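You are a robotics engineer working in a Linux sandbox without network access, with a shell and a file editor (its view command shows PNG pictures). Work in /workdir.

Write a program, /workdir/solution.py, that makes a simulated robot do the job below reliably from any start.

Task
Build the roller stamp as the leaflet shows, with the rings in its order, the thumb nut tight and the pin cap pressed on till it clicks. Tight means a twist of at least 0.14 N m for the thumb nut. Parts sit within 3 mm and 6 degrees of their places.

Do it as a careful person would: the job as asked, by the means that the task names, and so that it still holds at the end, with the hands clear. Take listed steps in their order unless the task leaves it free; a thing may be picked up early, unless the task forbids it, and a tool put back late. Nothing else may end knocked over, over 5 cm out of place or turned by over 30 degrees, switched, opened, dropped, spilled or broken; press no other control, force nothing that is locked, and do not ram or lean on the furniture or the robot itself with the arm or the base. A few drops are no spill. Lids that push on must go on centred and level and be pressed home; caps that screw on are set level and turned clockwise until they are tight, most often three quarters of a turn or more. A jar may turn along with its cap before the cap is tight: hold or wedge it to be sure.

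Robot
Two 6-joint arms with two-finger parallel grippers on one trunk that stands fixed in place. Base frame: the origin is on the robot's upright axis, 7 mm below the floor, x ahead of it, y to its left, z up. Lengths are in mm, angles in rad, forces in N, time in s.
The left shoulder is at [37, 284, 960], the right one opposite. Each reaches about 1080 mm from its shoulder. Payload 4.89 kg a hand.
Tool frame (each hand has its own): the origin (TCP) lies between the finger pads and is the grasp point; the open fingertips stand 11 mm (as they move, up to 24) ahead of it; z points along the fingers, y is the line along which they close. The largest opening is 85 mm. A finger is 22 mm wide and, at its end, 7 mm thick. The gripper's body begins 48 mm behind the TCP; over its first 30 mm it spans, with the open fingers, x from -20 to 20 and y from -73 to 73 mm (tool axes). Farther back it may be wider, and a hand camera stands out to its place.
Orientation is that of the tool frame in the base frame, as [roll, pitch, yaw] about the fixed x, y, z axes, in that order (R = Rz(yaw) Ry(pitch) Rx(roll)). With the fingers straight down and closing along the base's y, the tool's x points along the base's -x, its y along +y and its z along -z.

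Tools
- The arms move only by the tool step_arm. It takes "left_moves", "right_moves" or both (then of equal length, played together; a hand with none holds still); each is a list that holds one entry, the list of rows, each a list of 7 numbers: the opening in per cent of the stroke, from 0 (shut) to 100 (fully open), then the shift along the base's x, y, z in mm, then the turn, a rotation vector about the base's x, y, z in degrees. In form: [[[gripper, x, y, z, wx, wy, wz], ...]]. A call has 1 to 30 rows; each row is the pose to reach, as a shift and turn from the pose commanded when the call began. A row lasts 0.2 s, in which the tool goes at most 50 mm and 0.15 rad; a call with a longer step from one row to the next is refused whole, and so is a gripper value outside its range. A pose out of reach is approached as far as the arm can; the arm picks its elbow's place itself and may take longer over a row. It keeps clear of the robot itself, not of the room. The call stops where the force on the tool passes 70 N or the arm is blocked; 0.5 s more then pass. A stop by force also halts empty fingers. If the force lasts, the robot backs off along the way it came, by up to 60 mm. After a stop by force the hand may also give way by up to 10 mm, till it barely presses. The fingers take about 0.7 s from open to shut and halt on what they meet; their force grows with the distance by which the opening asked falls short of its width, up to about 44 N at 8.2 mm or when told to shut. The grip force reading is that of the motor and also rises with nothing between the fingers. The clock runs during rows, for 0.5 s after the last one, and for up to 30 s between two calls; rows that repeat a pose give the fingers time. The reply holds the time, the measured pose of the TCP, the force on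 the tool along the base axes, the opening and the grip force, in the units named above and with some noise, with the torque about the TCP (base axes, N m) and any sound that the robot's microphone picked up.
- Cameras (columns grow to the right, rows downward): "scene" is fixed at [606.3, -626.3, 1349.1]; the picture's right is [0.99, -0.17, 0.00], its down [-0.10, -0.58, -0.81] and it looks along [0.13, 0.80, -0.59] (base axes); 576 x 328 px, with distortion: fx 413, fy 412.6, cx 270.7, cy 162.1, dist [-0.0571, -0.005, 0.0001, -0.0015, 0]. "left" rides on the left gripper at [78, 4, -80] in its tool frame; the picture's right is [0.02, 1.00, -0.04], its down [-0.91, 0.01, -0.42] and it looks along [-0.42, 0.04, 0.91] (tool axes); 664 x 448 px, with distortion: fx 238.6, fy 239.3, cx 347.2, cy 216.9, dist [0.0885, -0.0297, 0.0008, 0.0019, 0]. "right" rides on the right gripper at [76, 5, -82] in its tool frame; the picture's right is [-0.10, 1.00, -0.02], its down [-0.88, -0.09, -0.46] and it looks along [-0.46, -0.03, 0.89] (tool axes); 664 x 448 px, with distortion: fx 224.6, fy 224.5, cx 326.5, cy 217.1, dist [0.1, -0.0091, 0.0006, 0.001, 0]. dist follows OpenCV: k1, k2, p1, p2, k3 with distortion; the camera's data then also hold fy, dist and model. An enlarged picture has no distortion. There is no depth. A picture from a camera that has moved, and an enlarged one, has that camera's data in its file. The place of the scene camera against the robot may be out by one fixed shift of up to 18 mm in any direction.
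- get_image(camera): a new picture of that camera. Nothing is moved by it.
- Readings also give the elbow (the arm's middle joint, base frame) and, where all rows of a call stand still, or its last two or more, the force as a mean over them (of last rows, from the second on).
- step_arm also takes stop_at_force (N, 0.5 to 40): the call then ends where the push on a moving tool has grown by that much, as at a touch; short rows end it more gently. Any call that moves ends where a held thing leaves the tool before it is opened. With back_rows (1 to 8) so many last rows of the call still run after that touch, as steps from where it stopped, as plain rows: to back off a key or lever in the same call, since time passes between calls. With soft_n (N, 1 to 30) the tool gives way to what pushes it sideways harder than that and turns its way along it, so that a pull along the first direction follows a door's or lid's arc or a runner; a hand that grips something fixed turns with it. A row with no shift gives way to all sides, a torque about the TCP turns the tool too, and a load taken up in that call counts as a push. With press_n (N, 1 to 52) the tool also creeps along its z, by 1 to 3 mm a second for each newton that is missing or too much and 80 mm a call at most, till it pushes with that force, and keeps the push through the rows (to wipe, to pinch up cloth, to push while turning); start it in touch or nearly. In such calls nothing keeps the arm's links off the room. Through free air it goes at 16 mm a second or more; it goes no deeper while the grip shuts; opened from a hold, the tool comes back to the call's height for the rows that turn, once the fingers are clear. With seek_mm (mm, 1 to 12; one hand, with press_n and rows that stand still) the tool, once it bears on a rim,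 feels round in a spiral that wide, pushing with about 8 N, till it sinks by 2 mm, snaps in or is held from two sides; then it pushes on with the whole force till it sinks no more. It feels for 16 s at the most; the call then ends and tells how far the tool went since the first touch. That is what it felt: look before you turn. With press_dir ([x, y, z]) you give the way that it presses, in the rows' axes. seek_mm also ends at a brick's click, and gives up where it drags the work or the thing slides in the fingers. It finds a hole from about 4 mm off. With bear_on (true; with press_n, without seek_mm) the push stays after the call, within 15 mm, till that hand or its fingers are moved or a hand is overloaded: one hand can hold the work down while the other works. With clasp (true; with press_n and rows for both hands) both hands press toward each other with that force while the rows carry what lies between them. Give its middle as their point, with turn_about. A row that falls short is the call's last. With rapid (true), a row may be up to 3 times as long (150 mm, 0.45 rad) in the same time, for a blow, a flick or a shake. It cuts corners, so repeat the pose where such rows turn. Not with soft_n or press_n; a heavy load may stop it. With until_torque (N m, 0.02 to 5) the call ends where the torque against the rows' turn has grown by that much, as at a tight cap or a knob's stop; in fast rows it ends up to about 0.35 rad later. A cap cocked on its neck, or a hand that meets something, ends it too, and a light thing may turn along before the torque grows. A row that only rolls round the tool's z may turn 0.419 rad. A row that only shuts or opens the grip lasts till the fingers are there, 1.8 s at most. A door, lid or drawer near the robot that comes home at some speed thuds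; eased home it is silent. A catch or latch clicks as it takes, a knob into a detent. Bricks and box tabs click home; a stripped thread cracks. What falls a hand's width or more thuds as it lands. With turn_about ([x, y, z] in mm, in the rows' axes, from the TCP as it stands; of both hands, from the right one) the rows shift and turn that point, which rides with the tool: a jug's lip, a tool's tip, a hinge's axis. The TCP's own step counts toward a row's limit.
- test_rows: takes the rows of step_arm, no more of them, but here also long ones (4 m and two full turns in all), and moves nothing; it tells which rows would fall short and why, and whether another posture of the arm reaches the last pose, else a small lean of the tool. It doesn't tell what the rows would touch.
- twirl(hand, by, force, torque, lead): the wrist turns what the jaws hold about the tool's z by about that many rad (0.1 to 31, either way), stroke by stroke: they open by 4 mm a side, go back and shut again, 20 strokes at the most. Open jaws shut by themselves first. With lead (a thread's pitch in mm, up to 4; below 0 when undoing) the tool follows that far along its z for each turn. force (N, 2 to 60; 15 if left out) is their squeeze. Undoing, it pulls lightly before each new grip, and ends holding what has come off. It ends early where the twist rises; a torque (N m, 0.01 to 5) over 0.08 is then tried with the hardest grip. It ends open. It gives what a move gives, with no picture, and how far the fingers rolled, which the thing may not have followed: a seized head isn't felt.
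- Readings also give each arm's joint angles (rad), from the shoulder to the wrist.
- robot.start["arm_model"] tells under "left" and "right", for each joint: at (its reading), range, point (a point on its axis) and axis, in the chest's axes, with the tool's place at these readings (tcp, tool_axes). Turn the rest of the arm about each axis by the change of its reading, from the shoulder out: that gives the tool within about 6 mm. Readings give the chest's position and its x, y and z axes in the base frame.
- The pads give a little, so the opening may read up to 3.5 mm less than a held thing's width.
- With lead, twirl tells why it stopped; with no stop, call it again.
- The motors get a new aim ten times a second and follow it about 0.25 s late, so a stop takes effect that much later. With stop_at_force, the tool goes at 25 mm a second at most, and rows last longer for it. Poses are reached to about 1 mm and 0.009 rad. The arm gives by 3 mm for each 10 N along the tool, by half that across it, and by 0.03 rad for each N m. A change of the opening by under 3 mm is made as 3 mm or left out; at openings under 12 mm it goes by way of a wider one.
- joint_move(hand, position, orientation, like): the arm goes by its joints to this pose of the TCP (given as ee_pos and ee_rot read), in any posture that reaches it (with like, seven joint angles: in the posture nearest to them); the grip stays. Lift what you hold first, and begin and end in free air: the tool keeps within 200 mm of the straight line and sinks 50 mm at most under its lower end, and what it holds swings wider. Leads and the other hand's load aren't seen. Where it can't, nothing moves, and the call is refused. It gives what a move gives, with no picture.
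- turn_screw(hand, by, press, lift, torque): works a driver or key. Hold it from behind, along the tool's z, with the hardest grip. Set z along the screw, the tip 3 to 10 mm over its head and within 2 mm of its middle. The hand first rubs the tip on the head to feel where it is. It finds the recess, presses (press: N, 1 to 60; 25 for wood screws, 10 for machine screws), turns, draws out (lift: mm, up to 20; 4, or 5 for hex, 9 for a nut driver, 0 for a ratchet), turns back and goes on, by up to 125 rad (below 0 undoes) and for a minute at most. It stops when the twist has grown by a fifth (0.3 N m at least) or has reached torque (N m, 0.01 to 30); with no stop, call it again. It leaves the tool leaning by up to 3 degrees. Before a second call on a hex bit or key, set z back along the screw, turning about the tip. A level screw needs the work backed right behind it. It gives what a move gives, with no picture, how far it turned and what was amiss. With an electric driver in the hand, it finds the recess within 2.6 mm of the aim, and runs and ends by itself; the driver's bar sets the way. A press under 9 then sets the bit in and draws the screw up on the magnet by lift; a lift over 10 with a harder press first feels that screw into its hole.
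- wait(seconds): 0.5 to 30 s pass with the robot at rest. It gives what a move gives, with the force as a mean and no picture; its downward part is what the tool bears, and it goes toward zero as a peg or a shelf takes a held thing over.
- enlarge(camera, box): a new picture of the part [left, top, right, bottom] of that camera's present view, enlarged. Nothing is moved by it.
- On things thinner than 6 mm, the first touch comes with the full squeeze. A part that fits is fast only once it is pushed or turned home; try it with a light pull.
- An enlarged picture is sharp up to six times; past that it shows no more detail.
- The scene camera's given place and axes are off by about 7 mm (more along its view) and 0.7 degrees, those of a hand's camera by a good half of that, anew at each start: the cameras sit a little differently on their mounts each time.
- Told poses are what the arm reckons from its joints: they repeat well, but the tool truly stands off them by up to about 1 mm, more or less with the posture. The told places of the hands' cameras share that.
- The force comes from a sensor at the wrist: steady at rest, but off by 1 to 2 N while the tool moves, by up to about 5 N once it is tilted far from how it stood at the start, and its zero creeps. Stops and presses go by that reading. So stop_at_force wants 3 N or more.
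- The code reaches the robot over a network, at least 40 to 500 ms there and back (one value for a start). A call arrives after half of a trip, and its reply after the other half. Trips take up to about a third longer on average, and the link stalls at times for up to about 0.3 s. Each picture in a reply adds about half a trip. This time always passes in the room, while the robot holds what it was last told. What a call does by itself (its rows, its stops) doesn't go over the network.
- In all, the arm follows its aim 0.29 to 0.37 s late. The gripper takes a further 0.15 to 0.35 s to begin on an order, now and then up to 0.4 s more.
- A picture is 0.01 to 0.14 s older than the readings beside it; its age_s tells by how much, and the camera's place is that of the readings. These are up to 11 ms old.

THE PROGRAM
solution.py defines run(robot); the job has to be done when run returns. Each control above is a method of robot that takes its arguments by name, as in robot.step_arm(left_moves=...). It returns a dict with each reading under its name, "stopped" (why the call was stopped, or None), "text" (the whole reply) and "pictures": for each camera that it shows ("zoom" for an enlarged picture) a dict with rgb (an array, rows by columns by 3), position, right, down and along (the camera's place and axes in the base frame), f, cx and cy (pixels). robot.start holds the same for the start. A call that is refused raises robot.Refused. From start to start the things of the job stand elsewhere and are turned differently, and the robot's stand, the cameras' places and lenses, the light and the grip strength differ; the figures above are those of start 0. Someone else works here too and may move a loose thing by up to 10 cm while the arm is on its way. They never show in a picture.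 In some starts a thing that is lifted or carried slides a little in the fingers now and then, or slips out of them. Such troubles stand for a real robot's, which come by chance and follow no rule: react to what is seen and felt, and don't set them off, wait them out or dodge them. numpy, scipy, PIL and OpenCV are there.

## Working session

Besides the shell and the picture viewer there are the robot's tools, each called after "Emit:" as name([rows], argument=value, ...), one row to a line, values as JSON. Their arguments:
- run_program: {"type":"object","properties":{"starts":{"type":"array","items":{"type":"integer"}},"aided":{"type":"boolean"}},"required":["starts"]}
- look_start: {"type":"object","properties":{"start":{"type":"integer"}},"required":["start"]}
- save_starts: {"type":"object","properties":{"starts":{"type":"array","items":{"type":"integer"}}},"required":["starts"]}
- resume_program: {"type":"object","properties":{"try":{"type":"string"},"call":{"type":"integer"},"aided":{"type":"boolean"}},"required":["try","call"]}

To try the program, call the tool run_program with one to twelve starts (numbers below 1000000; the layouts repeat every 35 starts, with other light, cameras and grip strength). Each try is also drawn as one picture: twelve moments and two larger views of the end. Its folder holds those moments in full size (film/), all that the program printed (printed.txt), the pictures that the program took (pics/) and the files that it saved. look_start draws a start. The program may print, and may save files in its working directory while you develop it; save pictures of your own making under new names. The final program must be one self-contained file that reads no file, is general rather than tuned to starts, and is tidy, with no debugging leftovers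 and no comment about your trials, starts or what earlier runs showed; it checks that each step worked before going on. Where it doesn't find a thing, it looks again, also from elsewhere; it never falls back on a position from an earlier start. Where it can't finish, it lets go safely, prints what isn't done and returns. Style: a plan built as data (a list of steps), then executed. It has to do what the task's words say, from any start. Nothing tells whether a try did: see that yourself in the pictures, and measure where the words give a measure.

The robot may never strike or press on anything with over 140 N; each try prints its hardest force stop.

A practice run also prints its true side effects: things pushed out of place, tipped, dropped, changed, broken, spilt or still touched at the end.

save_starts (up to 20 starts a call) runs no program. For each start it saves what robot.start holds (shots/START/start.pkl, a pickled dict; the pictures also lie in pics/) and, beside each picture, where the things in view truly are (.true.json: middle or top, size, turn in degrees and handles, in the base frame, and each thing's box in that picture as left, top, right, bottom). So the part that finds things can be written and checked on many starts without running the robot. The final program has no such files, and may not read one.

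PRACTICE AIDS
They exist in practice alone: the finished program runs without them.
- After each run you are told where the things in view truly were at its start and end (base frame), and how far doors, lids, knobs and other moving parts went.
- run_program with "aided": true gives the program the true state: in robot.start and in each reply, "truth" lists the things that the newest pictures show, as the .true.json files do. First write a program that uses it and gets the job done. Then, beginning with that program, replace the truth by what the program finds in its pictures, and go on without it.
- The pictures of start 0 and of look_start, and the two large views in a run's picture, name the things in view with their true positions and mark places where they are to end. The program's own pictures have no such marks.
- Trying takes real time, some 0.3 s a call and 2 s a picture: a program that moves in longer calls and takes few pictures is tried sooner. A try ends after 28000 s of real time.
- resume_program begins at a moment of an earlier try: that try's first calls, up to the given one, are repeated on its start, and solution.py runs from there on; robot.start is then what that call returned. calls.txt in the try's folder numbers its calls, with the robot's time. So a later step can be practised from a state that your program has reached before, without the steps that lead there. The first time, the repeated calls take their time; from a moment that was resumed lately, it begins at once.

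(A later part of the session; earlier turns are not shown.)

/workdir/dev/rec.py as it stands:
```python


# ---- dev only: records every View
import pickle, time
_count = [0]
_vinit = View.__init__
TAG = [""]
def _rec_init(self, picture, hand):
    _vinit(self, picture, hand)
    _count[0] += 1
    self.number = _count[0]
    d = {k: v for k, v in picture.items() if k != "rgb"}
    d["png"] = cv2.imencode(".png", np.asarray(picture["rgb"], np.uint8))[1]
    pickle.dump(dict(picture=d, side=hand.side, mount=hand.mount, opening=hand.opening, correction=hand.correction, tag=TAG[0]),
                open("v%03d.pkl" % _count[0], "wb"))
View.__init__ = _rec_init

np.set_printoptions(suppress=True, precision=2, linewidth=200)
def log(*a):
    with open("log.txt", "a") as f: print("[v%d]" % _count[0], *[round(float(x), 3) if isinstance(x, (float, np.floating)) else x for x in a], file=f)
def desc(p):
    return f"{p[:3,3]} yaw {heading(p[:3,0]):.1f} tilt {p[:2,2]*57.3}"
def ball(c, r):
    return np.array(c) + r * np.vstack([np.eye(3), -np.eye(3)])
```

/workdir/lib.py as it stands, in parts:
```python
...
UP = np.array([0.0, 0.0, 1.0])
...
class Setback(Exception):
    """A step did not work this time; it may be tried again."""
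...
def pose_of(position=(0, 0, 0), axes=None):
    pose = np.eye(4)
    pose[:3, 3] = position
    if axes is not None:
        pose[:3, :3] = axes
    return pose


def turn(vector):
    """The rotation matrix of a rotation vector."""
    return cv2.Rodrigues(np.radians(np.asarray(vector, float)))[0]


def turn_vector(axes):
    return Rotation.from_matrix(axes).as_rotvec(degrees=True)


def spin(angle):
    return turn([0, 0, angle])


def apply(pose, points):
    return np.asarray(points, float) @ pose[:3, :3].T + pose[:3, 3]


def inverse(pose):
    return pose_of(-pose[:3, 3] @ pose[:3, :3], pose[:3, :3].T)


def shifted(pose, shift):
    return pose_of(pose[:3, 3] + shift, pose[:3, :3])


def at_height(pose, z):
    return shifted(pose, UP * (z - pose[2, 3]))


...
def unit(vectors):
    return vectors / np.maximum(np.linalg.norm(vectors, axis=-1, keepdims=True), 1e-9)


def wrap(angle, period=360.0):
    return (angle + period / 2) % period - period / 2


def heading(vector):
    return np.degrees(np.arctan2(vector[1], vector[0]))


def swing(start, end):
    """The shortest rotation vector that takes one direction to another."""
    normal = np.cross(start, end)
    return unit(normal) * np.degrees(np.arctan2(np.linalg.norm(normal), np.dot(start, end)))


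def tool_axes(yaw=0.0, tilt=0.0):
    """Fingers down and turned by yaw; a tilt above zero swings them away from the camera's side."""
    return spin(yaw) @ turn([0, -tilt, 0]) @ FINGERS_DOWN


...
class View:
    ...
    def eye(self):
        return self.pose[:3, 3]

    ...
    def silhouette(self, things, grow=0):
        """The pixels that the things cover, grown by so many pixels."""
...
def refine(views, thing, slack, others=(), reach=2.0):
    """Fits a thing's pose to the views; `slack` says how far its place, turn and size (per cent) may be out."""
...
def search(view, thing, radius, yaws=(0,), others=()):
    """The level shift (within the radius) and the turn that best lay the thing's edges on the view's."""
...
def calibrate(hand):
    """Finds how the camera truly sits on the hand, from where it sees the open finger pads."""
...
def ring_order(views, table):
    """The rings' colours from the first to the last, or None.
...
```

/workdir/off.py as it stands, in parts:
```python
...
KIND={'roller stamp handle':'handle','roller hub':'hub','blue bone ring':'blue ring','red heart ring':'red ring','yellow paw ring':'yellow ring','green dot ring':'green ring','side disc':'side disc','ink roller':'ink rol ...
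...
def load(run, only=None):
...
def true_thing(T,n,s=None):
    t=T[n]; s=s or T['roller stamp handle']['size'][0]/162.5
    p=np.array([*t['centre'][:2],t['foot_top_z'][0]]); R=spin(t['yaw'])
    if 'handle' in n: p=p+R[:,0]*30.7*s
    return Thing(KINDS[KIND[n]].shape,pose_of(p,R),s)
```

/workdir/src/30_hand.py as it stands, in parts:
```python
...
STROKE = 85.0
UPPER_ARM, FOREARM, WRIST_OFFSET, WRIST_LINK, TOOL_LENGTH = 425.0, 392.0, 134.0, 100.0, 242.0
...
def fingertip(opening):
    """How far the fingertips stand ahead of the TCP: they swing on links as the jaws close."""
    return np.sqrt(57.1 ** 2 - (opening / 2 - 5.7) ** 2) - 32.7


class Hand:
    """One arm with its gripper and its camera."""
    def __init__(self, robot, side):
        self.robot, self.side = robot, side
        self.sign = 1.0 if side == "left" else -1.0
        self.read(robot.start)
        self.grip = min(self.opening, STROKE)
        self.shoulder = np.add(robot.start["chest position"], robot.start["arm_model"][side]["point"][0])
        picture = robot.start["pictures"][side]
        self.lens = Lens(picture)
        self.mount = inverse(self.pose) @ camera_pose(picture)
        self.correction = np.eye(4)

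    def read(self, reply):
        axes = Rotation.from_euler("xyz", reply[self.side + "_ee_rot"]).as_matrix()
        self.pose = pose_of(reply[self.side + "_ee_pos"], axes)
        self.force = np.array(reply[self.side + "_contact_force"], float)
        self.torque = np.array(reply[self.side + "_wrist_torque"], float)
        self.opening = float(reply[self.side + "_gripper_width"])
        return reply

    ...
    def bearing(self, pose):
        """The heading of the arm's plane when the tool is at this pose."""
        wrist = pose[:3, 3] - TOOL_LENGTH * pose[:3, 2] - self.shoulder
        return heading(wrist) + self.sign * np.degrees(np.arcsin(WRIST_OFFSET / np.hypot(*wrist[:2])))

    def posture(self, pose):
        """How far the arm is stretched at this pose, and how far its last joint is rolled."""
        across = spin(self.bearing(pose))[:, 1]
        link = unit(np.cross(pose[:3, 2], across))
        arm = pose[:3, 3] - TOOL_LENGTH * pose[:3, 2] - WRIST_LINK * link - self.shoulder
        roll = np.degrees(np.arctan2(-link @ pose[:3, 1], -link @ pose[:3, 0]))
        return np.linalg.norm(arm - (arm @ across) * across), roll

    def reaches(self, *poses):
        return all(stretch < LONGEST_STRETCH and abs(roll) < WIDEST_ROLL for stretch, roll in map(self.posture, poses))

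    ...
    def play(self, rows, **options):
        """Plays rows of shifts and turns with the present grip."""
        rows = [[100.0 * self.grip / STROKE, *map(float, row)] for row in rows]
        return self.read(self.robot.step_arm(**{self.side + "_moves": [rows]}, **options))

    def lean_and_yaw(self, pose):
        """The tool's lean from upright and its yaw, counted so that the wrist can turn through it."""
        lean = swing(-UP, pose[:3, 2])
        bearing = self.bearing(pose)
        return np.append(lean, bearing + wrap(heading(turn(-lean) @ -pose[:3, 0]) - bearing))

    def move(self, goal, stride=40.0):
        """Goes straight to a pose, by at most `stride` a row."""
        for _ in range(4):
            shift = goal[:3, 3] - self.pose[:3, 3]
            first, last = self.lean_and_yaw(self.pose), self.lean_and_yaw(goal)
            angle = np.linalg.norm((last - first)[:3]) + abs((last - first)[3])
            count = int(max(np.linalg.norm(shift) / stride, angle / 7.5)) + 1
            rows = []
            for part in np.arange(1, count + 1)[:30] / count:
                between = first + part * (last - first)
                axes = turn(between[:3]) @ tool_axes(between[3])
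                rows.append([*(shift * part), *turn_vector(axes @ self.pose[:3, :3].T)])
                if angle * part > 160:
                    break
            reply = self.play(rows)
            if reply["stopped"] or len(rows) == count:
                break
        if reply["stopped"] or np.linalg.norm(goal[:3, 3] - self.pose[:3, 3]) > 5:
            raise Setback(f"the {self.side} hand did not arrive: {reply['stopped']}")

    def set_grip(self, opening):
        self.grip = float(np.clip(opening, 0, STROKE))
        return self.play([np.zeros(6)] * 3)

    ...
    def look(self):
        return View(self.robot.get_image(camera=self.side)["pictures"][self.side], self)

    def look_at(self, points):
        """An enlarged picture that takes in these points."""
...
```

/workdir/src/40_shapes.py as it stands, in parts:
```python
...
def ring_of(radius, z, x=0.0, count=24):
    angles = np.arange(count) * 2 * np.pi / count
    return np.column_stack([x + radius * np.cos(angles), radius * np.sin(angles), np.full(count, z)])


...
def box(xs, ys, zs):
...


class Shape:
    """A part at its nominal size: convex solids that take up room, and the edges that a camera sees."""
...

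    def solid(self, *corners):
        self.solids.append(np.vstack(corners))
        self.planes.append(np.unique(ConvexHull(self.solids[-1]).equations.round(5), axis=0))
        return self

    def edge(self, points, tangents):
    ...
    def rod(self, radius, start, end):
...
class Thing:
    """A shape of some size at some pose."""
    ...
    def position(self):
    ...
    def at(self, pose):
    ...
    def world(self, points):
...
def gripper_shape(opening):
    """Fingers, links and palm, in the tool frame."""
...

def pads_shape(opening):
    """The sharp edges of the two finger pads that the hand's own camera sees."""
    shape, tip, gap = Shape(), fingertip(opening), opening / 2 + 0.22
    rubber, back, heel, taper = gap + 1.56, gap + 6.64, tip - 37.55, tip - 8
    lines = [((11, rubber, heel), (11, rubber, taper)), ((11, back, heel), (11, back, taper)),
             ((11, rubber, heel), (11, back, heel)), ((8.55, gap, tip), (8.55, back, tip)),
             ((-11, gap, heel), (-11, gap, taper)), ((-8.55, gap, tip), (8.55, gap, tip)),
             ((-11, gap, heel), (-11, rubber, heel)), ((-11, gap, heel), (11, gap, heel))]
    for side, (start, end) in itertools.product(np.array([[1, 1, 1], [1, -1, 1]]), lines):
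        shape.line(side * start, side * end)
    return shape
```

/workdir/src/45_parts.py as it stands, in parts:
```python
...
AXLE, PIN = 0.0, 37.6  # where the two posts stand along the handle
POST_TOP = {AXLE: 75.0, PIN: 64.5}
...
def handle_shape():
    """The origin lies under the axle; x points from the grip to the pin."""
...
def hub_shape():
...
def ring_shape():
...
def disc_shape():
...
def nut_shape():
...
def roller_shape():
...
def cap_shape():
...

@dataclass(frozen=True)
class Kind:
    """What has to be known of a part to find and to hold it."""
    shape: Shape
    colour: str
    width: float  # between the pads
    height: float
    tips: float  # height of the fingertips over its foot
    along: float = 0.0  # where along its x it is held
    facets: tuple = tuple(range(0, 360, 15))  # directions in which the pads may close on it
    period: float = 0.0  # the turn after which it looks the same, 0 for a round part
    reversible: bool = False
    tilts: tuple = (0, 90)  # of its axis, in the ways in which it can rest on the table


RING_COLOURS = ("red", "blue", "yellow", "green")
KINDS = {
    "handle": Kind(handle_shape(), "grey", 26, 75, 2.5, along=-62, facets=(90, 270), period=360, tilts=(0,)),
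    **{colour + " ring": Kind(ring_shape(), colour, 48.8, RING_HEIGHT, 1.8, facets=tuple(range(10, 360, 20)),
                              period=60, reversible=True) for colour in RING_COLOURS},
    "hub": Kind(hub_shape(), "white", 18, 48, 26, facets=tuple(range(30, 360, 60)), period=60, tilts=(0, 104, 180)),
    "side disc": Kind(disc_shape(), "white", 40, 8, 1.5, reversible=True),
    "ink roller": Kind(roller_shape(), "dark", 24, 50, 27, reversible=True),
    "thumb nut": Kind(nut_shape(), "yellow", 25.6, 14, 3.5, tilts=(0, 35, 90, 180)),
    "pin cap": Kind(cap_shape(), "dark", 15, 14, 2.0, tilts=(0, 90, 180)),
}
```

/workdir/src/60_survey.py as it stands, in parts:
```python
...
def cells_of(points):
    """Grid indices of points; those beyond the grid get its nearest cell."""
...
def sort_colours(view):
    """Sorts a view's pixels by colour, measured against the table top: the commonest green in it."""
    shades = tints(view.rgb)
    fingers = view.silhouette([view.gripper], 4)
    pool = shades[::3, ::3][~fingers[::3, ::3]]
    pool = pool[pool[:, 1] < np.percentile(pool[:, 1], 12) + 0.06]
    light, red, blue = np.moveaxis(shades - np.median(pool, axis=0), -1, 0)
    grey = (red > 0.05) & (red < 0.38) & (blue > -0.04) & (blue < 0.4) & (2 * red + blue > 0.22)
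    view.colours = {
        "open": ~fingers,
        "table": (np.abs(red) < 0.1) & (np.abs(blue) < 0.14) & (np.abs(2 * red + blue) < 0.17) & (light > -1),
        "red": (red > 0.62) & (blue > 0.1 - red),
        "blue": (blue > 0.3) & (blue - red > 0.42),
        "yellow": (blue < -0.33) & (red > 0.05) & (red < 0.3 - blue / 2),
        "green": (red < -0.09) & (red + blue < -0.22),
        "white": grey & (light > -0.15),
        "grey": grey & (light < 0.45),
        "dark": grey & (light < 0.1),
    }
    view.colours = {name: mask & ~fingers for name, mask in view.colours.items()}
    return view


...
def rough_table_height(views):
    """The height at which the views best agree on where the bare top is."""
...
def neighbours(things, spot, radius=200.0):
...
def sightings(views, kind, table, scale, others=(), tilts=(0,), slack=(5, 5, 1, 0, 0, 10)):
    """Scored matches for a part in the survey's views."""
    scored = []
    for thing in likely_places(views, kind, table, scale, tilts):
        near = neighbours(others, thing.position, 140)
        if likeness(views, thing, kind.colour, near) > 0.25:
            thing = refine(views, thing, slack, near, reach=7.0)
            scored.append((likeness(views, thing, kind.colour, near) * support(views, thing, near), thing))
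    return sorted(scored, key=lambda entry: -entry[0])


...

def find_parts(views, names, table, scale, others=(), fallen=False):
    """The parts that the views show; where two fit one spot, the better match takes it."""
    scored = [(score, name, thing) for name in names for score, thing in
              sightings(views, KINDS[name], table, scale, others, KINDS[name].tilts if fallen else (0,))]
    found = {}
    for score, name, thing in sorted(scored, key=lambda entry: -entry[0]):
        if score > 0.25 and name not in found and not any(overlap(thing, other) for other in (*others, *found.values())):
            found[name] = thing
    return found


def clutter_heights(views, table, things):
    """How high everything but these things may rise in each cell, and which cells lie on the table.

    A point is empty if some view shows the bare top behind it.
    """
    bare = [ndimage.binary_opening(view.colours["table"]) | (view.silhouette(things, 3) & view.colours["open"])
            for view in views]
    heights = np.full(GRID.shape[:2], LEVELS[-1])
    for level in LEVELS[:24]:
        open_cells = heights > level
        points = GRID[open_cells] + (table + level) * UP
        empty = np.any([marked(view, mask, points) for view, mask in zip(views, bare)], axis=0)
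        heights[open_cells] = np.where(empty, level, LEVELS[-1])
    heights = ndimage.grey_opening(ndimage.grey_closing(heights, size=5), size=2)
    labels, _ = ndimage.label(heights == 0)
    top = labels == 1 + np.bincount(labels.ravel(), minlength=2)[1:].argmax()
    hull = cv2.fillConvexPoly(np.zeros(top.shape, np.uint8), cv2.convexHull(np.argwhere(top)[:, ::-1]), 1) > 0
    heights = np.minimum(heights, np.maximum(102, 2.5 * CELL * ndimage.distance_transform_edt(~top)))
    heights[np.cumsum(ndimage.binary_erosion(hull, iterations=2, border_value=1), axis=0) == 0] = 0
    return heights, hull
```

```bash
cd /workdir && python - <<'EOF'
p='src/60_survey.py'; s=open(p).read()
s=s.replace('''    bare = [ndimage.binary_opening(view.colours["table"]) | (view.silhouette(things, 3) & view.colours["open"])
            for view in views]
''','''    bare = []
    for view in views:
        labels, _ = ndimage.label(ndimage.binary_opening(view.colours["table"]))
        broad = (labels > 0) & (np.bincount(labels.ravel())[labels] > 1500)
        bare.append(broad | (view.silhouette(things, 3) & view.colours["open"]))
''')
s=s.replace('''            thing = refine(views, thing, slack, near, reach=7.0)
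''','''            for reach in (7.0, 4.0):
                thing = refine(views, thing, slack, near, reach)
''')
s=s.replace('''    view.colours = {name: mask & ~fingers''','''    view.colours["mixed"] = ~view.colours["table"]
    view.colours = {name: mask & ~fingers''')
a=s.index('def find_parts'); b=s.index('    found = {}')
s=s[:a]+'''def find_parts(views, kinds, table, scale, others=(), fallen=False):
    """The parts that the views show; where two fit one spot, the better match takes it."""
    scored = [(score, name, thing) for name, kind in kinds.items()
              for score, thing in sightings(views, kind, table, scale, others, kind.tilts if fallen else (0,))]
'''+s[b:]
open(p,'w').write(s)

p='src/40_shapes.py'; s=open(p).read()
s=s.replace('''    def solid(self, *corners):''','''    @functools.cached_property
    def surface(self):
        """Points all over the solids, about 3 mm apart."""
        points = []
        for a, b, c in np.vstack([solid[ConvexHull(solid).simplices] for solid in self.solids]):
            count = int(np.linalg.norm([a - b, b - c, c - a], axis=1).max() / 3) + 1
            i, j = np.triu_indices(count + 1)
            points.append(a + np.outer(i / count, b - a) + np.outer(1 - j / count, c - a))
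        points = np.vstack([self.corners, *points])
        return points[np.unique(np.round(points / 3), axis=0, return_index=True)[1]]

    def add(self, other, pose):
        """Takes in another shape that stands at this pose."""
        for solid in other.solids:
            self.solid(apply(pose, solid))
        for radius, start, end in other.rods:
            self.rod(radius, apply(pose, start), apply(pose, end))
        return self.edge(apply(pose, other.points), other.tangents @ pose[:3, :3].T)

    def solid(self, *corners):''')
s=s.replace('''def pads_shape(opening):''','''CAMERA_SHAPE = Shape().solid(box((60, 104), (-22, 22), (-116, -78)))


def pads_shape(opening):''')
open(p,'w').write(s)

p='src/45_parts.py'; s=open(p).read()
a=s.index('@dataclass(frozen=True)')
s=s[:a]+'''@dataclass(frozen=True)
class Kind:
    """What has to be known of a part to find and to hold it."""
    shape: Shape
    colour: str
    width: float  # between the pads
    hold: tuple  # the point by which it is held
    depth: float  # how far the fingertips reach past that point
    facets: tuple = tuple(range(0, 360, 15))  # directions in which the pads may close on it
    period: float = 0.0  # the turn after which it looks the same, 0 for a round part
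    tilts: tuple = (0, 90)  # of its axis, in the ways in which it can rest on the table


RING_COLOURS = ("red", "blue", "yellow", "green")
KINDS = {
    "handle": Kind(handle_shape(), "grey", 26, (-58, 0, 8), 5, facets=(90, 270), period=360, tilts=(0,)),
    **{colour + " ring": Kind(ring_shape(), colour, 48.8, (0, 0, 5.5), 2, facets=tuple(range(10, 360, 20)), period=60)
       for colour in RING_COLOURS},
    "hub": Kind(hub_shape(), "white", 18, (0, 0, 33), 8, facets=tuple(range(30, 360, 60)), period=60, tilts=(0, 104)),
    "side disc": Kind(disc_shape(), "white", 40, (0, 0, 4), 2),
    "ink roller": Kind(roller_shape(), "dark", 24, (0, 0, 35), 7),
    "thumb nut": Kind(nut_shape(), "yellow", 25.6, (0, 0, 9), 5, tilts=(0, 90, 180)),
    "pin cap": Kind(cap_shape(), "dark", 15, (0, 0, 7), 4.5, tilts=(0, 90, 180)),
}
'''
open(p,'w').write(s)

p='src/30_hand.py'; s=open(p).read()
a=s.index('    def posture'); b=s.index('    def reaches')
s=s[:a]+'''    def wrist(self, pose):
        """The wrist's two joints when the tool is at this pose, and the normal of the arm's plane."""
        across = spin(self.bearing(pose))[:, 1]
        outer = pose[:3, 3] - TOOL_LENGTH * pose[:3, 2]
        return outer, outer - WRIST_LINK * unit(np.cross(pose[:3, 2], across)), across

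    def posture(self, pose):
        """How far the arm is stretched at this pose, and how far its last joint is rolled."""
        outer, inner, across = self.wrist(pose)
        arm = inner - self.shoulder
        return np.linalg.norm(arm - (arm @ across) * across), heading((inner - outer) @ pose[:3, :3])

    def bulk(self, pose, opening):
        """Points all over the gripper, the camera and the underside of the wrist."""
        points = np.vstack([gripper_shape(round(opening)).surface, CAMERA_SHAPE.surface])
        joints = [joint + ring_of(radius, -60) for joint in self.wrist(pose)[:2] for radius in (20, 40, 60)]
        return np.vstack([apply(pose, points), *joints])

'''+s[b:]
s=s.replace('''    def set_grip(self, opening):''','''    def lower(self, depth, force, stride=4.0):
        """Goes straight down, and tells whether something stopped it with about that force."""
        count = min(int(depth / stride) + 1, 30)
        rows = [[0, 0, -depth * row / count, 0, 0, 0] for row in range(1, count + 1)]
        return bool(self.play(rows, stop_at_force=force)["stopped"])

    def set_grip(self, opening):''')
open(p,'w').write(s)
EOF
cat > src/70_room.py <<'EOF'


# ---------------------------------------------------------------------- room to grip and to move

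HOVER = 55.0  # above a grasp or a seat, for looking
OPEN_BY, EASE_BY, SQUEEZE = 20.0, 8.0, 6.0  # openings against a part's width: to take it, to let go, to hold it


class Terrain:
    """How high things rise over the table, as they are and grown by wider and wider margins."""

    def __init__(self, clutter, table, things):
        heights = clutter + table
        for thing in things:
            points = thing.world(thing.shape.surface)
            np.maximum.at(heights, cells_of(points), points[:, 2])
        self.layers = np.array([ndimage.maximum_filter(heights, size) for size in (1, 3, 5, 9)])

    def depths(self, points):
        """How deep the points sink into each layer."""
        return np.maximum((self.layers[(slice(None), *cells_of(points))] - points[:, 2]).max(1), 0)

    def crowding(self, points):
        """0 for points that are well clear, up to about 100 for points inside something."""
        return np.tanh(self.depths(points) / 15) @ (60, 25, 10, 5)


def tool_directions(kind, thing, tilts):
    """The tool's axes with which the pads close level on the part."""
    for facet in kind.facets:
        closing = thing.pose[:3, :3] @ spin(facet)[:, 0]
        if abs(closing[2]) <= np.sin(np.pi / len(kind.facets)):
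            yield from (tool_axes(heading(closing) - 90, tilt) for tilt in tilts)


def grasp_on(kind, thing, axes, final_up):
    """The tool's pose on a part: as deep as lets the fingertips clear its foot, both as it lies and as it is to lie.

    `final_up` is the direction in the part's frame that is to point up.
    """
    hold, local_axes = np.array(kind.hold, float), thing.pose[:3, :3].T @ axes

    def depth(offset):
        limits = [kind.depth * thing.scale]
        for up in (thing.pose[2, :3], final_up):
            sideways, _, forward = up @ local_axes
            height = (hold @ up - (kind.shape.corners @ up).min()) * thing.scale
            limits.append((height - offset * sideways - 9 * abs(sideways) - 1.8) / max(-forward, 0.1))
        return min(limits)

    offset = max((0, -4, 4), key=lambda offset: depth(offset) - 0.1 * abs(offset))
    point = (offset, 0, fingertip(kind.width * thing.scale) - depth(offset))
    return pose_of(thing.world(hold) - axes @ point, axes)


def awkwardness(terrain, hand, pose, opening):
    """What speaks against putting the hand at this pose; infinite where it can't be done."""
    lean = np.linalg.norm(swing(-UP, pose[:3, 2]))
    if lean > 63 or abs(pose[2, 1]) > 0.1 or not hand.reaches(pose, shifted(pose, 100 * UP)):
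        return np.inf
    stretch, roll = hand.posture(pose)
    return terrain.crowding(hand.bulk(pose, opening)) + lean / 8 + abs(roll) / 50 + max(stretch - 700, 0) / 40


@dataclass
class Transfer:
    hand: Hand
    grasp: np.ndarray
    target: np.ndarray


def best_transfer(terrain, hands, kind, thing, targets, tilts=(0,), worst=60.0):
    """The easiest way to take a part to one of the targets, or None; each target comes with a cost, cheapest first."""
    best, options = None, None
    for cost, target in targets:
        if options is None:
            grasps = [grasp_on(kind, thing, axes, target[2, :3]) for axes in tool_directions(kind, thing, tilts)]
            options = [(awkwardness(terrain, hand, grasp, kind.width * thing.scale + OPEN_BY), hand, grasp)
                       for hand in hands for grasp in grasps]
            options.sort(key=lambda option: option[0])
        if cost + options[0][0] >= worst:
            break
        for taking, hand, grasp in options:
            if cost + taking >= worst:
                break
            leaving = awkwardness(terrain, hand, target @ inverse(thing.pose) @ grasp, kind.width * thing.scale + EASE_BY)
            if cost + taking + leaving < worst:
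                worst, best = cost + taking + leaving, Transfer(hand, grasp, target)
    return best
EOF
cat > src/80_bench.py <<'EOF'


# ------------------------------------------------------------------------------- the workbench

SEEN = 0.5  # the share of its edges that has to show for a part to count as seen


def surroundings(points, margin):
    return (np.reshape(points, (-1, 1, 3)) + margin * box((-1, 1), (-1, 1), (0,))).reshape(-1, 3)


class Bench:
    """Both hands, and what is known of the table and the parts."""

    def __init__(self, robot):
        self.robot = robot
        self.hands = [Hand(robot, side) for side in ("left", "right")]
        self.kinds = dict(KINDS)
        self.loose = {}  # name: thing on the table; the handle's shape grows with what is put on it
        self.mounted = {}  # name: pose on the handle
        self.table, self.scale, self.clutter, self.top = None, 1.0, None, None
        self.levels = {}  # hand: the table's height at the handle, as that hand reckons it

    def others(self, name):
        return [thing for other, thing in self.loose.items() if other != name]

    def terrain(self, without=None):
        return Terrain(self.clutter, self.table, self.others(without))

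    def width(self, name):
        return KINDS[name].width * self.scale

    def on_handle(self, name):
        pose = self.loose["handle"].pose @ self.mounted.get(name, np.eye(4))
        return Thing(KINDS[name].shape, pose, self.scale)

    # getting about

    def park(self, hand):
        """Takes a hand up and to its own side."""
        goal = pose_of(hand.shoulder + (480, -30 * hand.sign, 70), tool_axes())
        if np.linalg.norm(goal[:3, 3] - hand.pose[:3, 3]) > 10:
            if hand.pose[2, 3] < goal[2, 3] - 130:
                hand.move(at_height(hand.pose, goal[2, 3] - 130))
            hand.move(goal)

    def travel(self, hand, goal):
        """Goes over whatever stands in the way, with the other hand out of it."""
        for other in self.hands:
            if other is not hand:
                self.park(other)
        terrain, height = self.terrain(), max(hand.pose[2, 3], goal[2, 3])
        for pose in hand.way(goal, stride=15.0):
            points = hand.bulk(pose, hand.opening)
            if hand.load:
                points = np.vstack([points, apply(pose, hand.load.world(hand.load.shape.surface))])
            height += terrain.depths(points + (height - pose[2, 3] - 12) * UP)[-1]
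        for pose in (at_height(hand.pose, height), at_height(goal, height), goal):
            hand.move(pose)

    # looking over the table

    def look_from(self, hand, places, tilt=0.0):
        views = []
        for x, y, z in places:
            hand.move(pose_of((x, y * hand.sign, z), tool_axes(0, tilt)))
            views.append(sort_colours(hand.look()))
        return views

    def overview(self, round_):
        """Views of the whole table; each round takes them from somewhat other places."""
        views, aside = [], 35 * (round_ > 0) * spin(130 * round_)[:, 0]
        for hand in self.hands:
            self.park(hand)
        for hand in self.hands:
            hand.set_grip(STROKE)
            places = np.array([(660, 290, 210), (820, 230, 210), (730, 50, 210)]) + aside + self.table * UP
            views += self.look_from(hand, places)
            self.park(hand)
        return views

    def measure_table(self, round_):
        """Sets up the cameras, and finds the table's height, the kit's size and the parts."""
        views = []
        for hand in self.hands:
            views += self.look_from(hand, [(680 + 30 * round_, 200, hand.shoulder[2] + 80)])
            if calibrate(hand) < 0.8:
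                raise Setback(f"the {hand.side} camera does not show its fingers clearly")
        self.table = rough_table_height(views)
        views = self.overview(round_)
        rings = [thing for colour in RING_COLOURS for score, thing in
                 sightings(views, KINDS[colour + " ring"], self.table, 1.0, slack=(5, 5, 15, 0, 0, 10, 10))[:1] if score > 0.4]
        if len(rings) < 2:
            raise Setback("the rings are not to be seen")
        self.table, self.scale = np.median([(ring.position[2], ring.scale) for ring in rings], axis=0)
        self.take_stock(views)

    def take_stock(self, views, fallen=False):
        kinds = {name: kind for name, kind in self.kinds.items() if name not in self.mounted}
        self.loose = find_parts(views, kinds, self.table, self.scale, fallen=fallen)
        self.clutter, self.top = clutter_heights(views, self.table, list(self.loose.values()))

    def read_leaflet(self, round_):
        views = []
        for hand in self.hands:
            views += self.look_from(hand, [(760 - 25 * round_, 70 + 15 * round_, self.table + 320)], tilt=48)
            self.park(hand)
        order = ring_order(views, self.table)
        if not order:
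            raise Setback("the leaflet can't be read")
        return order

    def find(self, name):
        """Where a part is; one that has gone astray is looked for, from other places each time."""
        for round_ in range(3):
            if name not in self.loose:
                self.take_stock(self.overview(round_), fallen=True)
        if name not in self.loose:
            raise Setback(f"the {name} is not to be seen")
        return self.loose[name]

    def look_closely(self, hand, name, earlier=(), radius=12.0):
        """Brings a loose part's pose up to date from where the hand is."""
        thing, period = self.loose[name], self.kinds[name].period
        others = neighbours(self.others(name), thing.position)
        view = hand.look_at(surroundings(thing.corners, radius))
        span = 30 if period == 60 or 45 < thing.tilt < 135 else 6 if period else 0
        found = search(view, thing, radius, np.arange(-span, span + 1, 2), others)
        fits = [refine([view], start, (3, 3, 0.1, 0, 0, 5 if span else 0), others) for start in (thing, found)]
        thing = max(fits, key=lambda fit: support([view], fit, others))
        if support([view], thing, others) < SEEN:
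            del self.loose[name]
            raise Setback(f"the {name} is no longer where it was")
        self.loose[name] = thing
        return view

    # handling parts

    def pick_up(self, name, transfer):
        hand, kind = transfer.hand, self.kinds[name]

        def grasp():
            lean = hand.lean_and_yaw(transfer.grasp)[:3] @ transfer.grasp[:3, 1]
            axes = max(tool_directions(kind, self.loose[name], [-lean]), key=lambda axes: axes[:, 1] @ transfer.grasp[:3, 1])
            return grasp_on(kind, self.loose[name], axes, transfer.target[2, :3])

        hand.set_grip(self.width(name) + OPEN_BY)
        self.travel(hand, shifted(transfer.grasp, HOVER * UP))
        self.look_closely(hand, name)
        hand.move(shifted(grasp(), 30 * UP))
        if hand.lower(30, force=5):
            del self.loose[name]
            raise Setback(f"something is in the way of taking the {name}")
        self.look_closely(hand, name, radius=8.0)
        hand.move(grasp())
        hand.set_grip(self.width(name) - SQUEEZE)
        thing = self.loose.pop(name)
        if abs(hand.opening - self.width(name)) > 3.5:
            raise Setback(f"the fingers did not close on the {name}")
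        pose = inverse(hand.pose) @ thing.pose
        hand.load = thing.at(shifted(pose, (0, -thing.at(pose).world(kind.hold)[1], 0)))
        return hand

    def look_at_load(self, hand):
        """Brings the pose of the part in the fingers up to date, for it may have slid."""
        thing = hand.load.at(hand.pose @ hand.load.pose)
        view = hand.look_at(surroundings(thing.corners, 8))
        starts = [thing.at(shifted(thing.pose, -drop * UP)) for drop in (0, 3, 6)] + [search(view, thing, 8)]
        fits = [refine([view], start, (2, 2, 2, 2, 2, 3), reach=1.5) for start in starts]
        thing = max(fits, key=lambda fit: support([view], fit))
        if support([view], thing) < SEEN:
            raise Setback("the part does not sit properly in the fingers")
        hand.load = thing.at(inverse(view.tool) @ thing.pose)

    def let_go(self, hand):
        hand.load = None
        hand.set_grip(hand.opening + EASE_BY)
EOF
python - <<'EOF'
p='/workdir/src/30_hand.py'; s=open(p).read()
a=s.index('    def move(self'); b=s.index('    def lower')
s=s[:a]+'''    def way(self, goal, stride):
        """Evenly spaced poses on the straight way to a goal."""
        shift = goal[:3, 3] - self.pose[:3, 3]
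        first, last = self.lean_and_yaw(self.pose), self.lean_and_yaw(goal)
        angle = np.linalg.norm((last - first)[:3]) + abs((last - first)[3])
        count = int(max(np.linalg.norm(shift) / stride, angle / 7.5)) + 1
        return [pose_of(self.pose[:3, 3] + step, turn(between[:3]) @ tool_axes(between[3]))
                for step, between in zip(np.linspace(0, shift, count + 1)[1:], np.linspace(first, last, count + 1)[1:])]

    def row_to(self, pose):
        return np.append(pose[:3, 3] - self.pose[:3, 3], turn_vector(pose[:3, :3] @ self.pose[:3, :3].T))

    def move(self, goal, stride=40.0):
        """Goes straight to a pose, by at most `stride` a row."""
        if np.abs(self.row_to(goal)).max() < 0.5:
            return
        way = self.way(goal, stride)
        for first in range(0, len(way), 20):
            stopped = self.play([self.row_to(pose) for pose in way[first:first + 20]])["stopped"]
            if stopped:
                raise Setback(f"the {self.side} hand was stopped: {stopped}")
        if np.linalg.norm(self.row_to(goal)[:3]) > 5:
            raise Setback(f"the {self.side} hand fell short")

'''+s[b:]
s=s.replace('''        self.correction = np.eye(4)
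''','''        self.correction = np.eye(4)
        self.load = None  # the part in the fingers, in the tool frame
''')
open(p,'w').write(s)
EOF
cat > dev/trace.py <<'EOF'


# ---- dev only: traces calls and fits
NAMES={'roller stamp handle':'handle','roller hub':'hub','blue bone ring':'blue ring','red heart ring':'red ring','yellow paw ring':'yellow ring','green dot ring':'green ring','side disc':'side disc','ink roller':'ink roller','thumb nut':'thumb nut','pin cap':'pin cap'}
TRUTH={}
class Spy:
    def __init__(self, robot):
        self.r=robot; self.start=robot.start; self.Refused=robot.Refused; self.n=0; self.note(robot.start)
    def note(self, rep):
        for t in rep.get("truth") or []:
            if t["name"] in NAMES: TRUTH[NAMES[t["name"]]]=t
    def __getattr__(self, name):
        def call(**kw):
            self.n+=1
            try: rep=getattr(self.r,name)(**kw)
            except self.r.Refused as e:
                log("#%d REFUSED"%self.n,name,str(e)); raise
            self.note(rep)
            if name not in ("get_image","enlarge"):
                side=kw.get("hand") or ("left" if "left_moves" in kw else "right")
                opts={k:v for k,v in kw.items() if "moves" not in k}; mv=kw.get(side+"_moves")
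                log("  #%d"%self.n,name if name!="step_arm" else "",side[0],np.array(mv[0][-1]).round(1) if mv else "",opts or "","->",np.array(rep[side+"_ee_pos"]),"F",np.array(rep[side+"_contact_force"]),"Tz",rep[side+"_wrist_torque"][2],"w",rep[side+"_gripper_width"],rep["stopped"] or "",
                    *[l for l in rep["text"].split("\n") if not l.startswith(("left_","right_","t:","chest","stopped","truth")) and l.strip() and "picture" not in l])
            return rep
        return call
def tdesc(name):
    t=TRUTH.get(name)
    if not t: return ""
    c=np.array(t["centre"],float)
    if name=="handle": c=c+spin(t["yaw"])[:,0]*30.7*t["size"][0]/162.5
    return f"TRUE {c[:2]} z {t['foot_top_z']} yaw {t['yaw']}"
_support=support
LAST=[0]
def support(*a,**k):
    LAST[0]=_support(*a,**k); return LAST[0]
FITS=[]
def keep(name,thing):
    FITS.append((_count[0],name,thing.pose,thing.scale)); pickle.dump(FITS,open("fits.pkl","wb"))
def after(cls,method):
    def deco(f):
        old=getattr(cls,method)
        def new(self,*a,**k):
            try: r=old(self,*a,**k)
            except Setback as e:
                log("SETBACK in",method,e,"support",LAST[0]); raise
            f(self,r,*a,**k); return r
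        setattr(cls,method,new)
    return deco
@after(Bench,"look_closely")
def _(self,r,hand,name,*a,**k):
    log("close",name,desc(self.loose[name].pose),"sup",LAST[0],tdesc(name)); keep(name,self.loose[name])
@after(Bench,"look_at_load")
def _(self,r,hand):
    name=[n for n,k in self.kinds.items() if k.shape is hand.load.shape][0]
    log("load",name,hand.load.position,desc(hand.pose@hand.load.pose),"sup",LAST[0],tdesc(name)); keep(name,hand.load.at(hand.pose@hand.load.pose))
@after(Bench,"take_stock")
def _(self,r,*a,**k):
    log("stock: table",self.table,"scale",self.scale,"true",TRUTH and TRUTH["handle"]["size"][0]/162.5)
    for n,t in self.loose.items(): log("    ",n,desc(t.pose),"up %.1f"%t.pose[2,2],tdesc(n))
EOF
cat > dev/exp1.py <<'EOF'

def run(robot):
    robot=Spy(robot); b=Bench(robot)
    b.measure_table(0); order=b.read_leaflet(0); log(order)
    s=b.scale
    seq=[("hub",AXLE,7)]+[(c+" ring",AXLE,10.5+11*i) for i,c in enumerate(order)]+[("side disc",AXLE,55),("thumb nut",AXLE,63)]
    for name,post,z in seq:
        H=b.loose["handle"]
        base=b.on_handle("hub").pose[:3,:3] if "ring" in name else np.eye(3)
        targets=[(0,pose_of(H.world((post,0,z)),base@spin(y))) for y in range(0,360,60 if "ring" in name else 15)]
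        t0=time.time(); tr=best_transfer(b.terrain(name),b.hands,KINDS[name],b.loose[name],targets)
        log("=====",name,tr and tr.hand.side,time.time()-t0)
        hand=b.pick_up(name,tr)
        top=b.table+POST_TOP[post]*s
        b.travel(hand,at_height(tr.target,top+15)@inverse(hand.load.pose)@pose_of((-28,0,0)))
        v=b.look_closely(hand,"handle"); b.look_at_load(hand)
        H=b.loose["handle"]; held=hand.pose@hand.load.pose; yaw=heading(held[:3,0])
        if "ring" in name:
            others=[b.on_handle(n) for n in [*b.mounted,"handle"] if n!="hub"]
            hub=b.on_handle("hub"); v=hand.look_at(surroundings(hub.corners,3))
            hub=refine([v],search(v,hub,2,range(-30,30,2),others),(1,1,.3,0,0,5),others,1.0); log("hub",desc(hub.pose),support([v],hub,others),tdesc("hub")); keep("hub",hub)
            yaw+=wrap(heading(hub.pose[:3,0])-yaw,60)
        goal=pose_of([*H.world((post,0,0))[:2],top+4],spin(yaw))
        hand.move(goal@inverse(hand.load.pose))
        st=hand.lower(top+4-(b.table+z*s)+2,6)
        held=hand.pose@hand.load.pose
        log("lowered",st,"height",(held[2,3]-b.table)/s,"want",z)
        if name=="thumb nut":
            hand.look(); log(tdesc(name),tdesc("handle"))
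            pickle.dump(dict(table=b.table,scale=s,H=H.pose,corr=[h.correction for h in b.hands]),open("state.pkl","wb")); return
        b.let_go(hand)
        b.mounted[name]=pose_of(np.array((post,0,z))*s,spin(yaw-heading(H.pose[:3,0])))
        shape=Shape().add(H.shape,np.eye(4)).add(KINDS[name].shape,pose_of((post,0,z),b.mounted[name][:3,:3]))
        b.loose["handle"]=replace(H,shape=shape)
        hand.move(at_height(hand.pose,top+40)); hand.look(); log(tdesc(name),tdesc("handle"))
EOF
./build.sh dev/rec.py dev/trace.py dev/exp1.py; python - <<'EOF'
import sys; sys.path.insert(0,'/workdir')
from truth import load
import numpy as np
from off import KIND,true_thing
for s in range(35):
    d,T=load(s); out=[]
    if 'roller stamp handle' not in T: continue
    for n in KIND:
        if n not in T: out.append('?'+n); continue
        p=true_thing(T,n).position; r=[np.hypot(p[0]-60,p[1]-y) for y in (420,-420)]
        if 'handle' in n: out.append(f"H {r[0]:.0f} {r[1]:.0f}")
        elif min(r)>850: out.append(f"{KIND[n]} {min(r):.0f}")
    print(s,out)
EOF
```

```text
0 ['H 793 882', 'pin cap 906']
1 ['H 935 985', 'hub 924', 'side disc 860', 'thumb nut 863']
2 ['H 805 845', 'green ring 865']
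3 ['H 972 923', 'hub 918', 'yellow ring 885', 'side disc 925', 'ink roller 921']
4 ['H 832 803', 'blue ring 881', 'red ring 859', 'green ring 903']
5 ['H 898 770']
6 ['H 875 804', 'side disc 870', 'thumb nut 907']
7 ['H 873 765', 'red ring 883', 'yellow ring 904']
8 ['H 907 892', 'ink roller 865']
9 ['H 796 912', 'hub 900', 'red ring 891']
10 ['H 897 846', 'yellow ring 882', 'green ring 899', 'thumb nut 943']
11 ['H 811 1015', 'yellow ring 909', 'ink roller 871']
12 ['H 981 841', 'green ring 900', 'ink roller 998', 'pin cap 959']
13 ['H 852 915', 'hub 887', 'green ring 853']
14 ['H 806 806', 'yellow ring 936', 'side disc 852', 'ink roller 893', 'pin cap 913']
15 ['H 932 788', 'red ring 978', 'yellow ring 877']
16 ['H 1063 906', 'yellow ring 879', 'thumb nut 871']
17 ['H 870 772', 'thumb nut 878', 'pin cap 949']
18 ['H 854 878', 'yellow ring 870', 'side disc 899']
19 ['H 879 875', 'green ring 884', 'pin cap 891']
20 ['H 844 720', 'yellow ring 898', 'ink roller 975', 'thumb nut 868', 'pin cap 933']
21 ['H 678 932', 'hub 895', 'blue ring 853', 'yellow ring 942', 'ink roller 906', 'pin cap 876']
22 ['H 814 843', 'green ring 857', 'thumb nut 932']
23 ['H 837 807', 'yellow ring 913']
24 ['H 809 778', 'blue ring 874']
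25 ['H 837 929', 'hub 935', 'blue ring 901', 'red ring 897', 'thumb nut 980']
26 ['H 956 715', 'hub 918', 'pin cap 867']
27 ['H 852 907', 'yellow ring 946', 'green ring 850']
28 ['H 935 652', 'thumb nut 872', 'pin cap 912']
29 ['H 829 880', 'blue ring 855', 'thumb nut 851']
30 ['H 898 811', 'blue ring 863', 'red ring 901', 'side disc 887']
31 ['H 916 977', 'blue ring 865', 'ink roller 966']
32 ['H 900 830', 'green ring 925', 'ink roller 851', 'pin cap 881']
33 ['H 808 794', 'red ring 975', 'green ring 901', 'thumb nut 963', 'pin cap 882']
34 ['H 853 914', 'red ring 861', 'side disc 882', 'ink roller 948']
```

Emit:
run_program(starts=[2], aided=true)

```text
start 2: the program crashed; ended at 168 s after 100 calls; force stops 0; side effects: none; picture: runs/012_start2/film.png
truly, at the start (base frame, mm): roller stamp handle middle [777.0, 71.0, 790.0], turned -104.0 degrees; roller hub middle [806.0, -45.0, 775.0], turned 115.0 degrees; blue bone ring middle [676.0, -72.0, 755.0], turned -17.0 degrees; red heart ring middle [839.0, -130.0, 755.0], turned -157.0 degrees; yellow paw ring middle [848.0, 191.0, 755.0], turned -116.0 degrees; green dot ring middle [862.0, 97.0, 755.0], turned -172.0 degrees; side disc middle [774.0, -221.0, 754.0], turned 57.0 degrees; ink roller middle [694.0, -137.0, 776.0], turned 100.0 degrees; thumb nut middle [625.0, 115.0, 757.0], turned -90.0 degrees; pin cap middle [742.0, 233.0, 757.0], turned -179.0 degrees; battery lamp middle [679.0, 277.0, 784.0], turned -83.0 degrees
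truly, at the end (base frame, mm): roller stamp handle middle [777.0, 71.0, 790.0], turned -104.0 degrees; roller hub middle [769.0, 38.0, 784.0], turned -157.0 degrees; blue bone ring middle [769.0, 39.0, 768.0], turned -36.0 degrees; red heart ring middle [769.0, 38.0, 780.0], turned -97.0 degrees; yellow paw ring middle [848.0, 191.0, 755.0], turned -116.0 degrees; green dot ring middle [862.0, 97.0, 755.0], turned -172.0 degrees; side disc middle [774.0, -221.0, 754.0], turned 57.0 degrees; ink roller middle [694.0, -137.0, 776.0], turned 100.0 degrees; thumb nut middle [625.0, 115.0, 757.0], turned -90.0 degrees; pin cap middle [742.0, 233.0, 757.0], turned -179.0 degrees; light box lid middle [846.0, 298.0, 764.0], turned -92.0 degrees; battery lamp middle [679.0, 277.0, 784.0], turned -83.0 degrees; leaflet middle [1041.0, 1.0, 887.0], turned -92.0 degrees; leaflet middle [1057.0, 450.0, 887.0], turned -91.0 degrees; yellow baby t-shirt middle [800.0, -413.0, 772.0], its own corners (two of the hem, then the upper outer ends) [[772.0, -460.0, 751.0], [742.0, -399.0, 751.0], [771.0, -365.0, 751.0], [865.0, -493.0, 751.0]], the middle of its top edge [792.0, -384.0, 780.0], 28% lying open
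Traceback (most recent call last):
  File "solution.py", line 1291, in run
    hand=b.pick_up(name,tr)
  File "solution.py", line 1172, in pick_up
    self.look_closely(hand, name, radius=8.0)
    ~~~~~~~~~~~~~~~~~^^^^^^^^^^^^^^^^^^^^^^^^
  File "solution.py", line 1262, in new
    try: r=old(self,*a,**k)
           ~~~^^^^^^^^^^^^^
  File "solution.py", line 1151, in look_closely
    raise Setback(f"the {name} is no longer where it was")
<run_path>.Setback: the yellow ring is no longer where it was
```

```bash
cd /workdir && R=$(ls -d runs/*|tail -1); cat $R/printed.txt | tail; grep -v '^\[v[0-9]*\]   #' $R/log.txt | cut -c1-200; tail -8 $R/log.txt | cut -c1-400
```

```text
    hand=b.pick_up(name,tr)
  File "solution.py", line 1172, in pick_up
    self.look_closely(hand, name, radius=8.0)
    ~~~~~~~~~~~~~~~~~^^^^^^^^^^^^^^^^^^^^^^^^
  File "solution.py", line 1262, in new
    try: r=old(self,*a,**k)
           ~~~^^^^^^^^^^^^^
  File "solution.py", line 1151, in look_closely
    raise Setback(f"the {name} is no longer where it was")
<run_path>.Setback: the yellow ring is no longer where it was
[v12] stock: table 748.814 scale 1.069 true 1.071
[v12]      green ring [861.64  96.16 748.66] yaw 8.0 tilt [0. 0.] up 1.0 TRUE [862.  97.] z [750.0, 761.0] yaw -172.0
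[v12]      red ring [ 838.56 -131.06  749.89] yaw 22.0 tilt [0. 0.] up 1.0 TRUE [ 839. -130.] z [750.0, 761.0] yaw -157.0
[v12]      blue ring [675.04 -73.46 748.86] yaw -14.0 tilt [0. 0.] up 1.0 TRUE [676. -72.] z [750.0, 761.0] yaw -17.0
[v12]      side disc [ 774.04 -222.28  749.67] yaw 0.9 tilt [0. 0.] up 1.0 TRUE [ 774. -221.] z [750.0, 758.0] yaw 57.0
[v12]      hub [805.14 -46.6  749.5 ] yaw -4.3 tilt [0. 0.] up 1.0 TRUE [806. -45.] z [750.0, 801.0] yaw 115.0
[v12]      yellow ring [847.68 189.48 748.77] yaw 5.8 tilt [0. 0.] up 1.0 TRUE [848. 191.] z [750.0, 761.0] yaw -116.0
[v12]      thumb nut [624.58 113.82 749.02] yaw -0.3 tilt [0. 0.] up 1.0 TRUE [625. 115.] z [750.0, 765.0] yaw -90.0
[v12]      pin cap [741.9 232.2 749.3] yaw -4.4 tilt [0. 0.] up 1.0 TRUE [742. 233.] z [750.0, 765.0] yaw -179.0
[v12]      handle [768.1   37.54 750.02] yaw -103.7 tilt [0. 0.] up 1.0 TRUE [769.05  39.1 ] z [750.0, 830.0] yaw -104.0
[v12]      ink roller [ 694.1  -138.14  749.07] yaw -11.3 tilt [0. 0.] up 1.0 TRUE [ 694. -137.] z [750.0, 803.0] yaw 100.0
[v14] ('blue', 'red', 'yellow', 'green')
[v14] ===== hub right 0.614
[v15] close hub [805.97 -45.4  749.47] yaw -4.5 tilt [0. 0.] sup 0.951 TRUE [806. -45.] z [750.0, 801.0] yaw 115.0
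[v16] close hub [805.44 -45.22 749.45] yaw -4.6 tilt [0. 0.] sup 0.94 TRUE [806. -45.] z [750.0, 801.0] yaw 115.0
[v17] close handle [769.52  38.58 750.01] yaw -103.9 tilt [0. 0.] sup 0.689 TRUE [769.05  39.1 ] z [750.0, 830.0] yaw -104.0
[v18] load hub [-0.15 -0.1  51.03] [775.39  65.1  844.47] yaw 75.0 tilt [-0.45 -0.53] sup 0.849 TRUE [775.  65.] z [844.0, 896.0] yaw -165.0
[v18] lowered True height 63.913 want 7
[v19] TRUE [769.  38.] z [758.0, 810.0] yaw -157.0 TRUE [769.05  39.1 ] z [750.0, 830.0] yaw -104.0
[v19] ===== blue ring left 0.396
[v20] close blue ring [675.3  -72.66 748.92] yaw -17.1 tilt [0. 0.] sup 0.801 TRUE [676. -72.] z [750.0, 761.0] yaw -17.0
[v21] close blue ring [675.55 -72.73 749.  ] yaw -17.2 tilt [0. 0.] sup 0.629 TRUE [676. -72.] z [750.0, 761.0] yaw -17.0
[v22] close handle [768.6   38.17 750.02] yaw -104.0 tilt [0. 0.] sup 0.578 TRUE [769.05  39.1 ] z [750.0, 830.0] yaw -104.0
[v23] load blue ring [ 0.86 -0.03 23.47] [771.91  11.3  844.93] yaw -45.0 tilt [0.14 0.24] sup 0.903 TRUE [772.  12.] z [844.0, 856.0] yaw -45.0
[v24] hub [768.8   37.83 757.84] yaw 84.1 tilt [0. 0.] 0.723 TRUE [769.  38.] z [758.0, 810.0] yaw -157.0
[v24] lowered True height 13.204 want 10.5
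[v25] TRUE [769.  39.] z [762.0, 774.0] yaw -36.0 TRUE [769.05  39.1 ] z [750.0, 830.0] yaw -104.0
[v25] ===== red ring right 0.145
[v26] close red ring [ 838.88 -129.89  749.91] yaw 22.9 tilt [0. 0.] sup 0.924 TRUE [ 839. -130.] z [750.0, 761.0] yaw -157.0
[v27] close red ring [ 838.56 -129.75  749.83] yaw 23.0 tilt [0. 0.] sup 0.932 TRUE [ 839. -130.] z [750.0, 761.0] yaw -157.0
[v28] close handle [768.92  38.2  750.03] yaw -103.4 tilt [0. 0.] sup 0.617 TRUE [769.05  39.1 ] z [750.0, 830.0] yaw -104.0
[v29] load red ring [ 0.2  -0.02 24.4 ] [785.03  61.4  843.1 ] yaw 74.9 tilt [-0.47  0.03] sup 0.872 TRUE [785.  61.] z [843.0, 855.0] yaw -105.0
[v30] hub [769.17  38.5  757.77] yaw 83.3 tilt [0. 0.] 0.936 TRUE [769.  38.] z [758.0, 810.0] yaw -157.0
[v30] lowered True height 23.643 want 21.5
[v31] TRUE [769.  38.] z [774.0, 786.0] yaw -97.0 TRUE [769.05  39.1 ] z [750.0, 830.0] yaw -104.0
[v31] ===== yellow ring left 0.142
[v32] close yellow ring [847.47 189.68 748.84] yaw 4.3 tilt [0. 0.] sup 0.968 TRUE [848. 191.] z [750.0, 761.0] yaw -116.0
[v33] SETBACK in look_closely the yellow ring is no longer where it was support 0.48
[v31]   #93  r [71.1  0.   0.  31.8  0.   0.   0. ]  -> [769.   38.5 900.5] F [ 0.  -0.3 -0.3] Tz 0.01 w 60.5  right joints allow a turn about the tool's z of: [3.665, -2.269]
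[v31]   #94  r [  71.1 -229.1 -428.6  129.7   -0.2   -0.5  -63.2]  -> [ 540.  -390.8 1030.4] F [-0.2 -0.2 -0.2] Tz 0.01 w 60.5  right joints allow a turn about the tool's z of: [3.142, -2.793]
[v31]   #95  l [  84.9  307.9 -200.     0.    -0.1    0.4  -94.2]  -> [ 847.   188.4 1030.1] F [0.  0.4 0.2] Tz 0.0 w 72.5  left joints allow a turn about the tool's z of: [1.396, -4.538]
[v31]   #96  l [  84.9    0.7    1.1 -202.    -0.1   -0.1    0. ]  -> [848.4 190.3 828.2] F [0.4 0.8 0.3] Tz -0.01 w 72.5  left joints allow a turn about the tool's z of: [1.396, -4.538]
[v32] close yellow ring [847.47 189.68 748.84] yaw 4.3 tilt [0. 0.] sup 0.968 TRUE [848. 191.] z [750.0, 761.0] yaw -116.0
[v32]   #98  l [ 84.9  -0.9  -0.6 -25.   -0.1  -0.1  -1.6]  -> [846.9 189.9 803.4] F [0.2 0.7 0.5] Tz 0.01 w 72.5  left joints allow a turn about the tool's z of: [1.396, -4.538]
[v32]   #99  l [ 84.9   0.    0.  -30.    0.    0.    0. ] {'stop_at_force': 5} -> [847.4 190.2 772.8] F [-0.1  0.4  0. ] Tz 0.01 w 72.5  left joints allow a turn about the tool's z of: [1.396, -4.538]
[v33] SETBACK in look_closely the yellow ring is no longer where it was support 0.48
```

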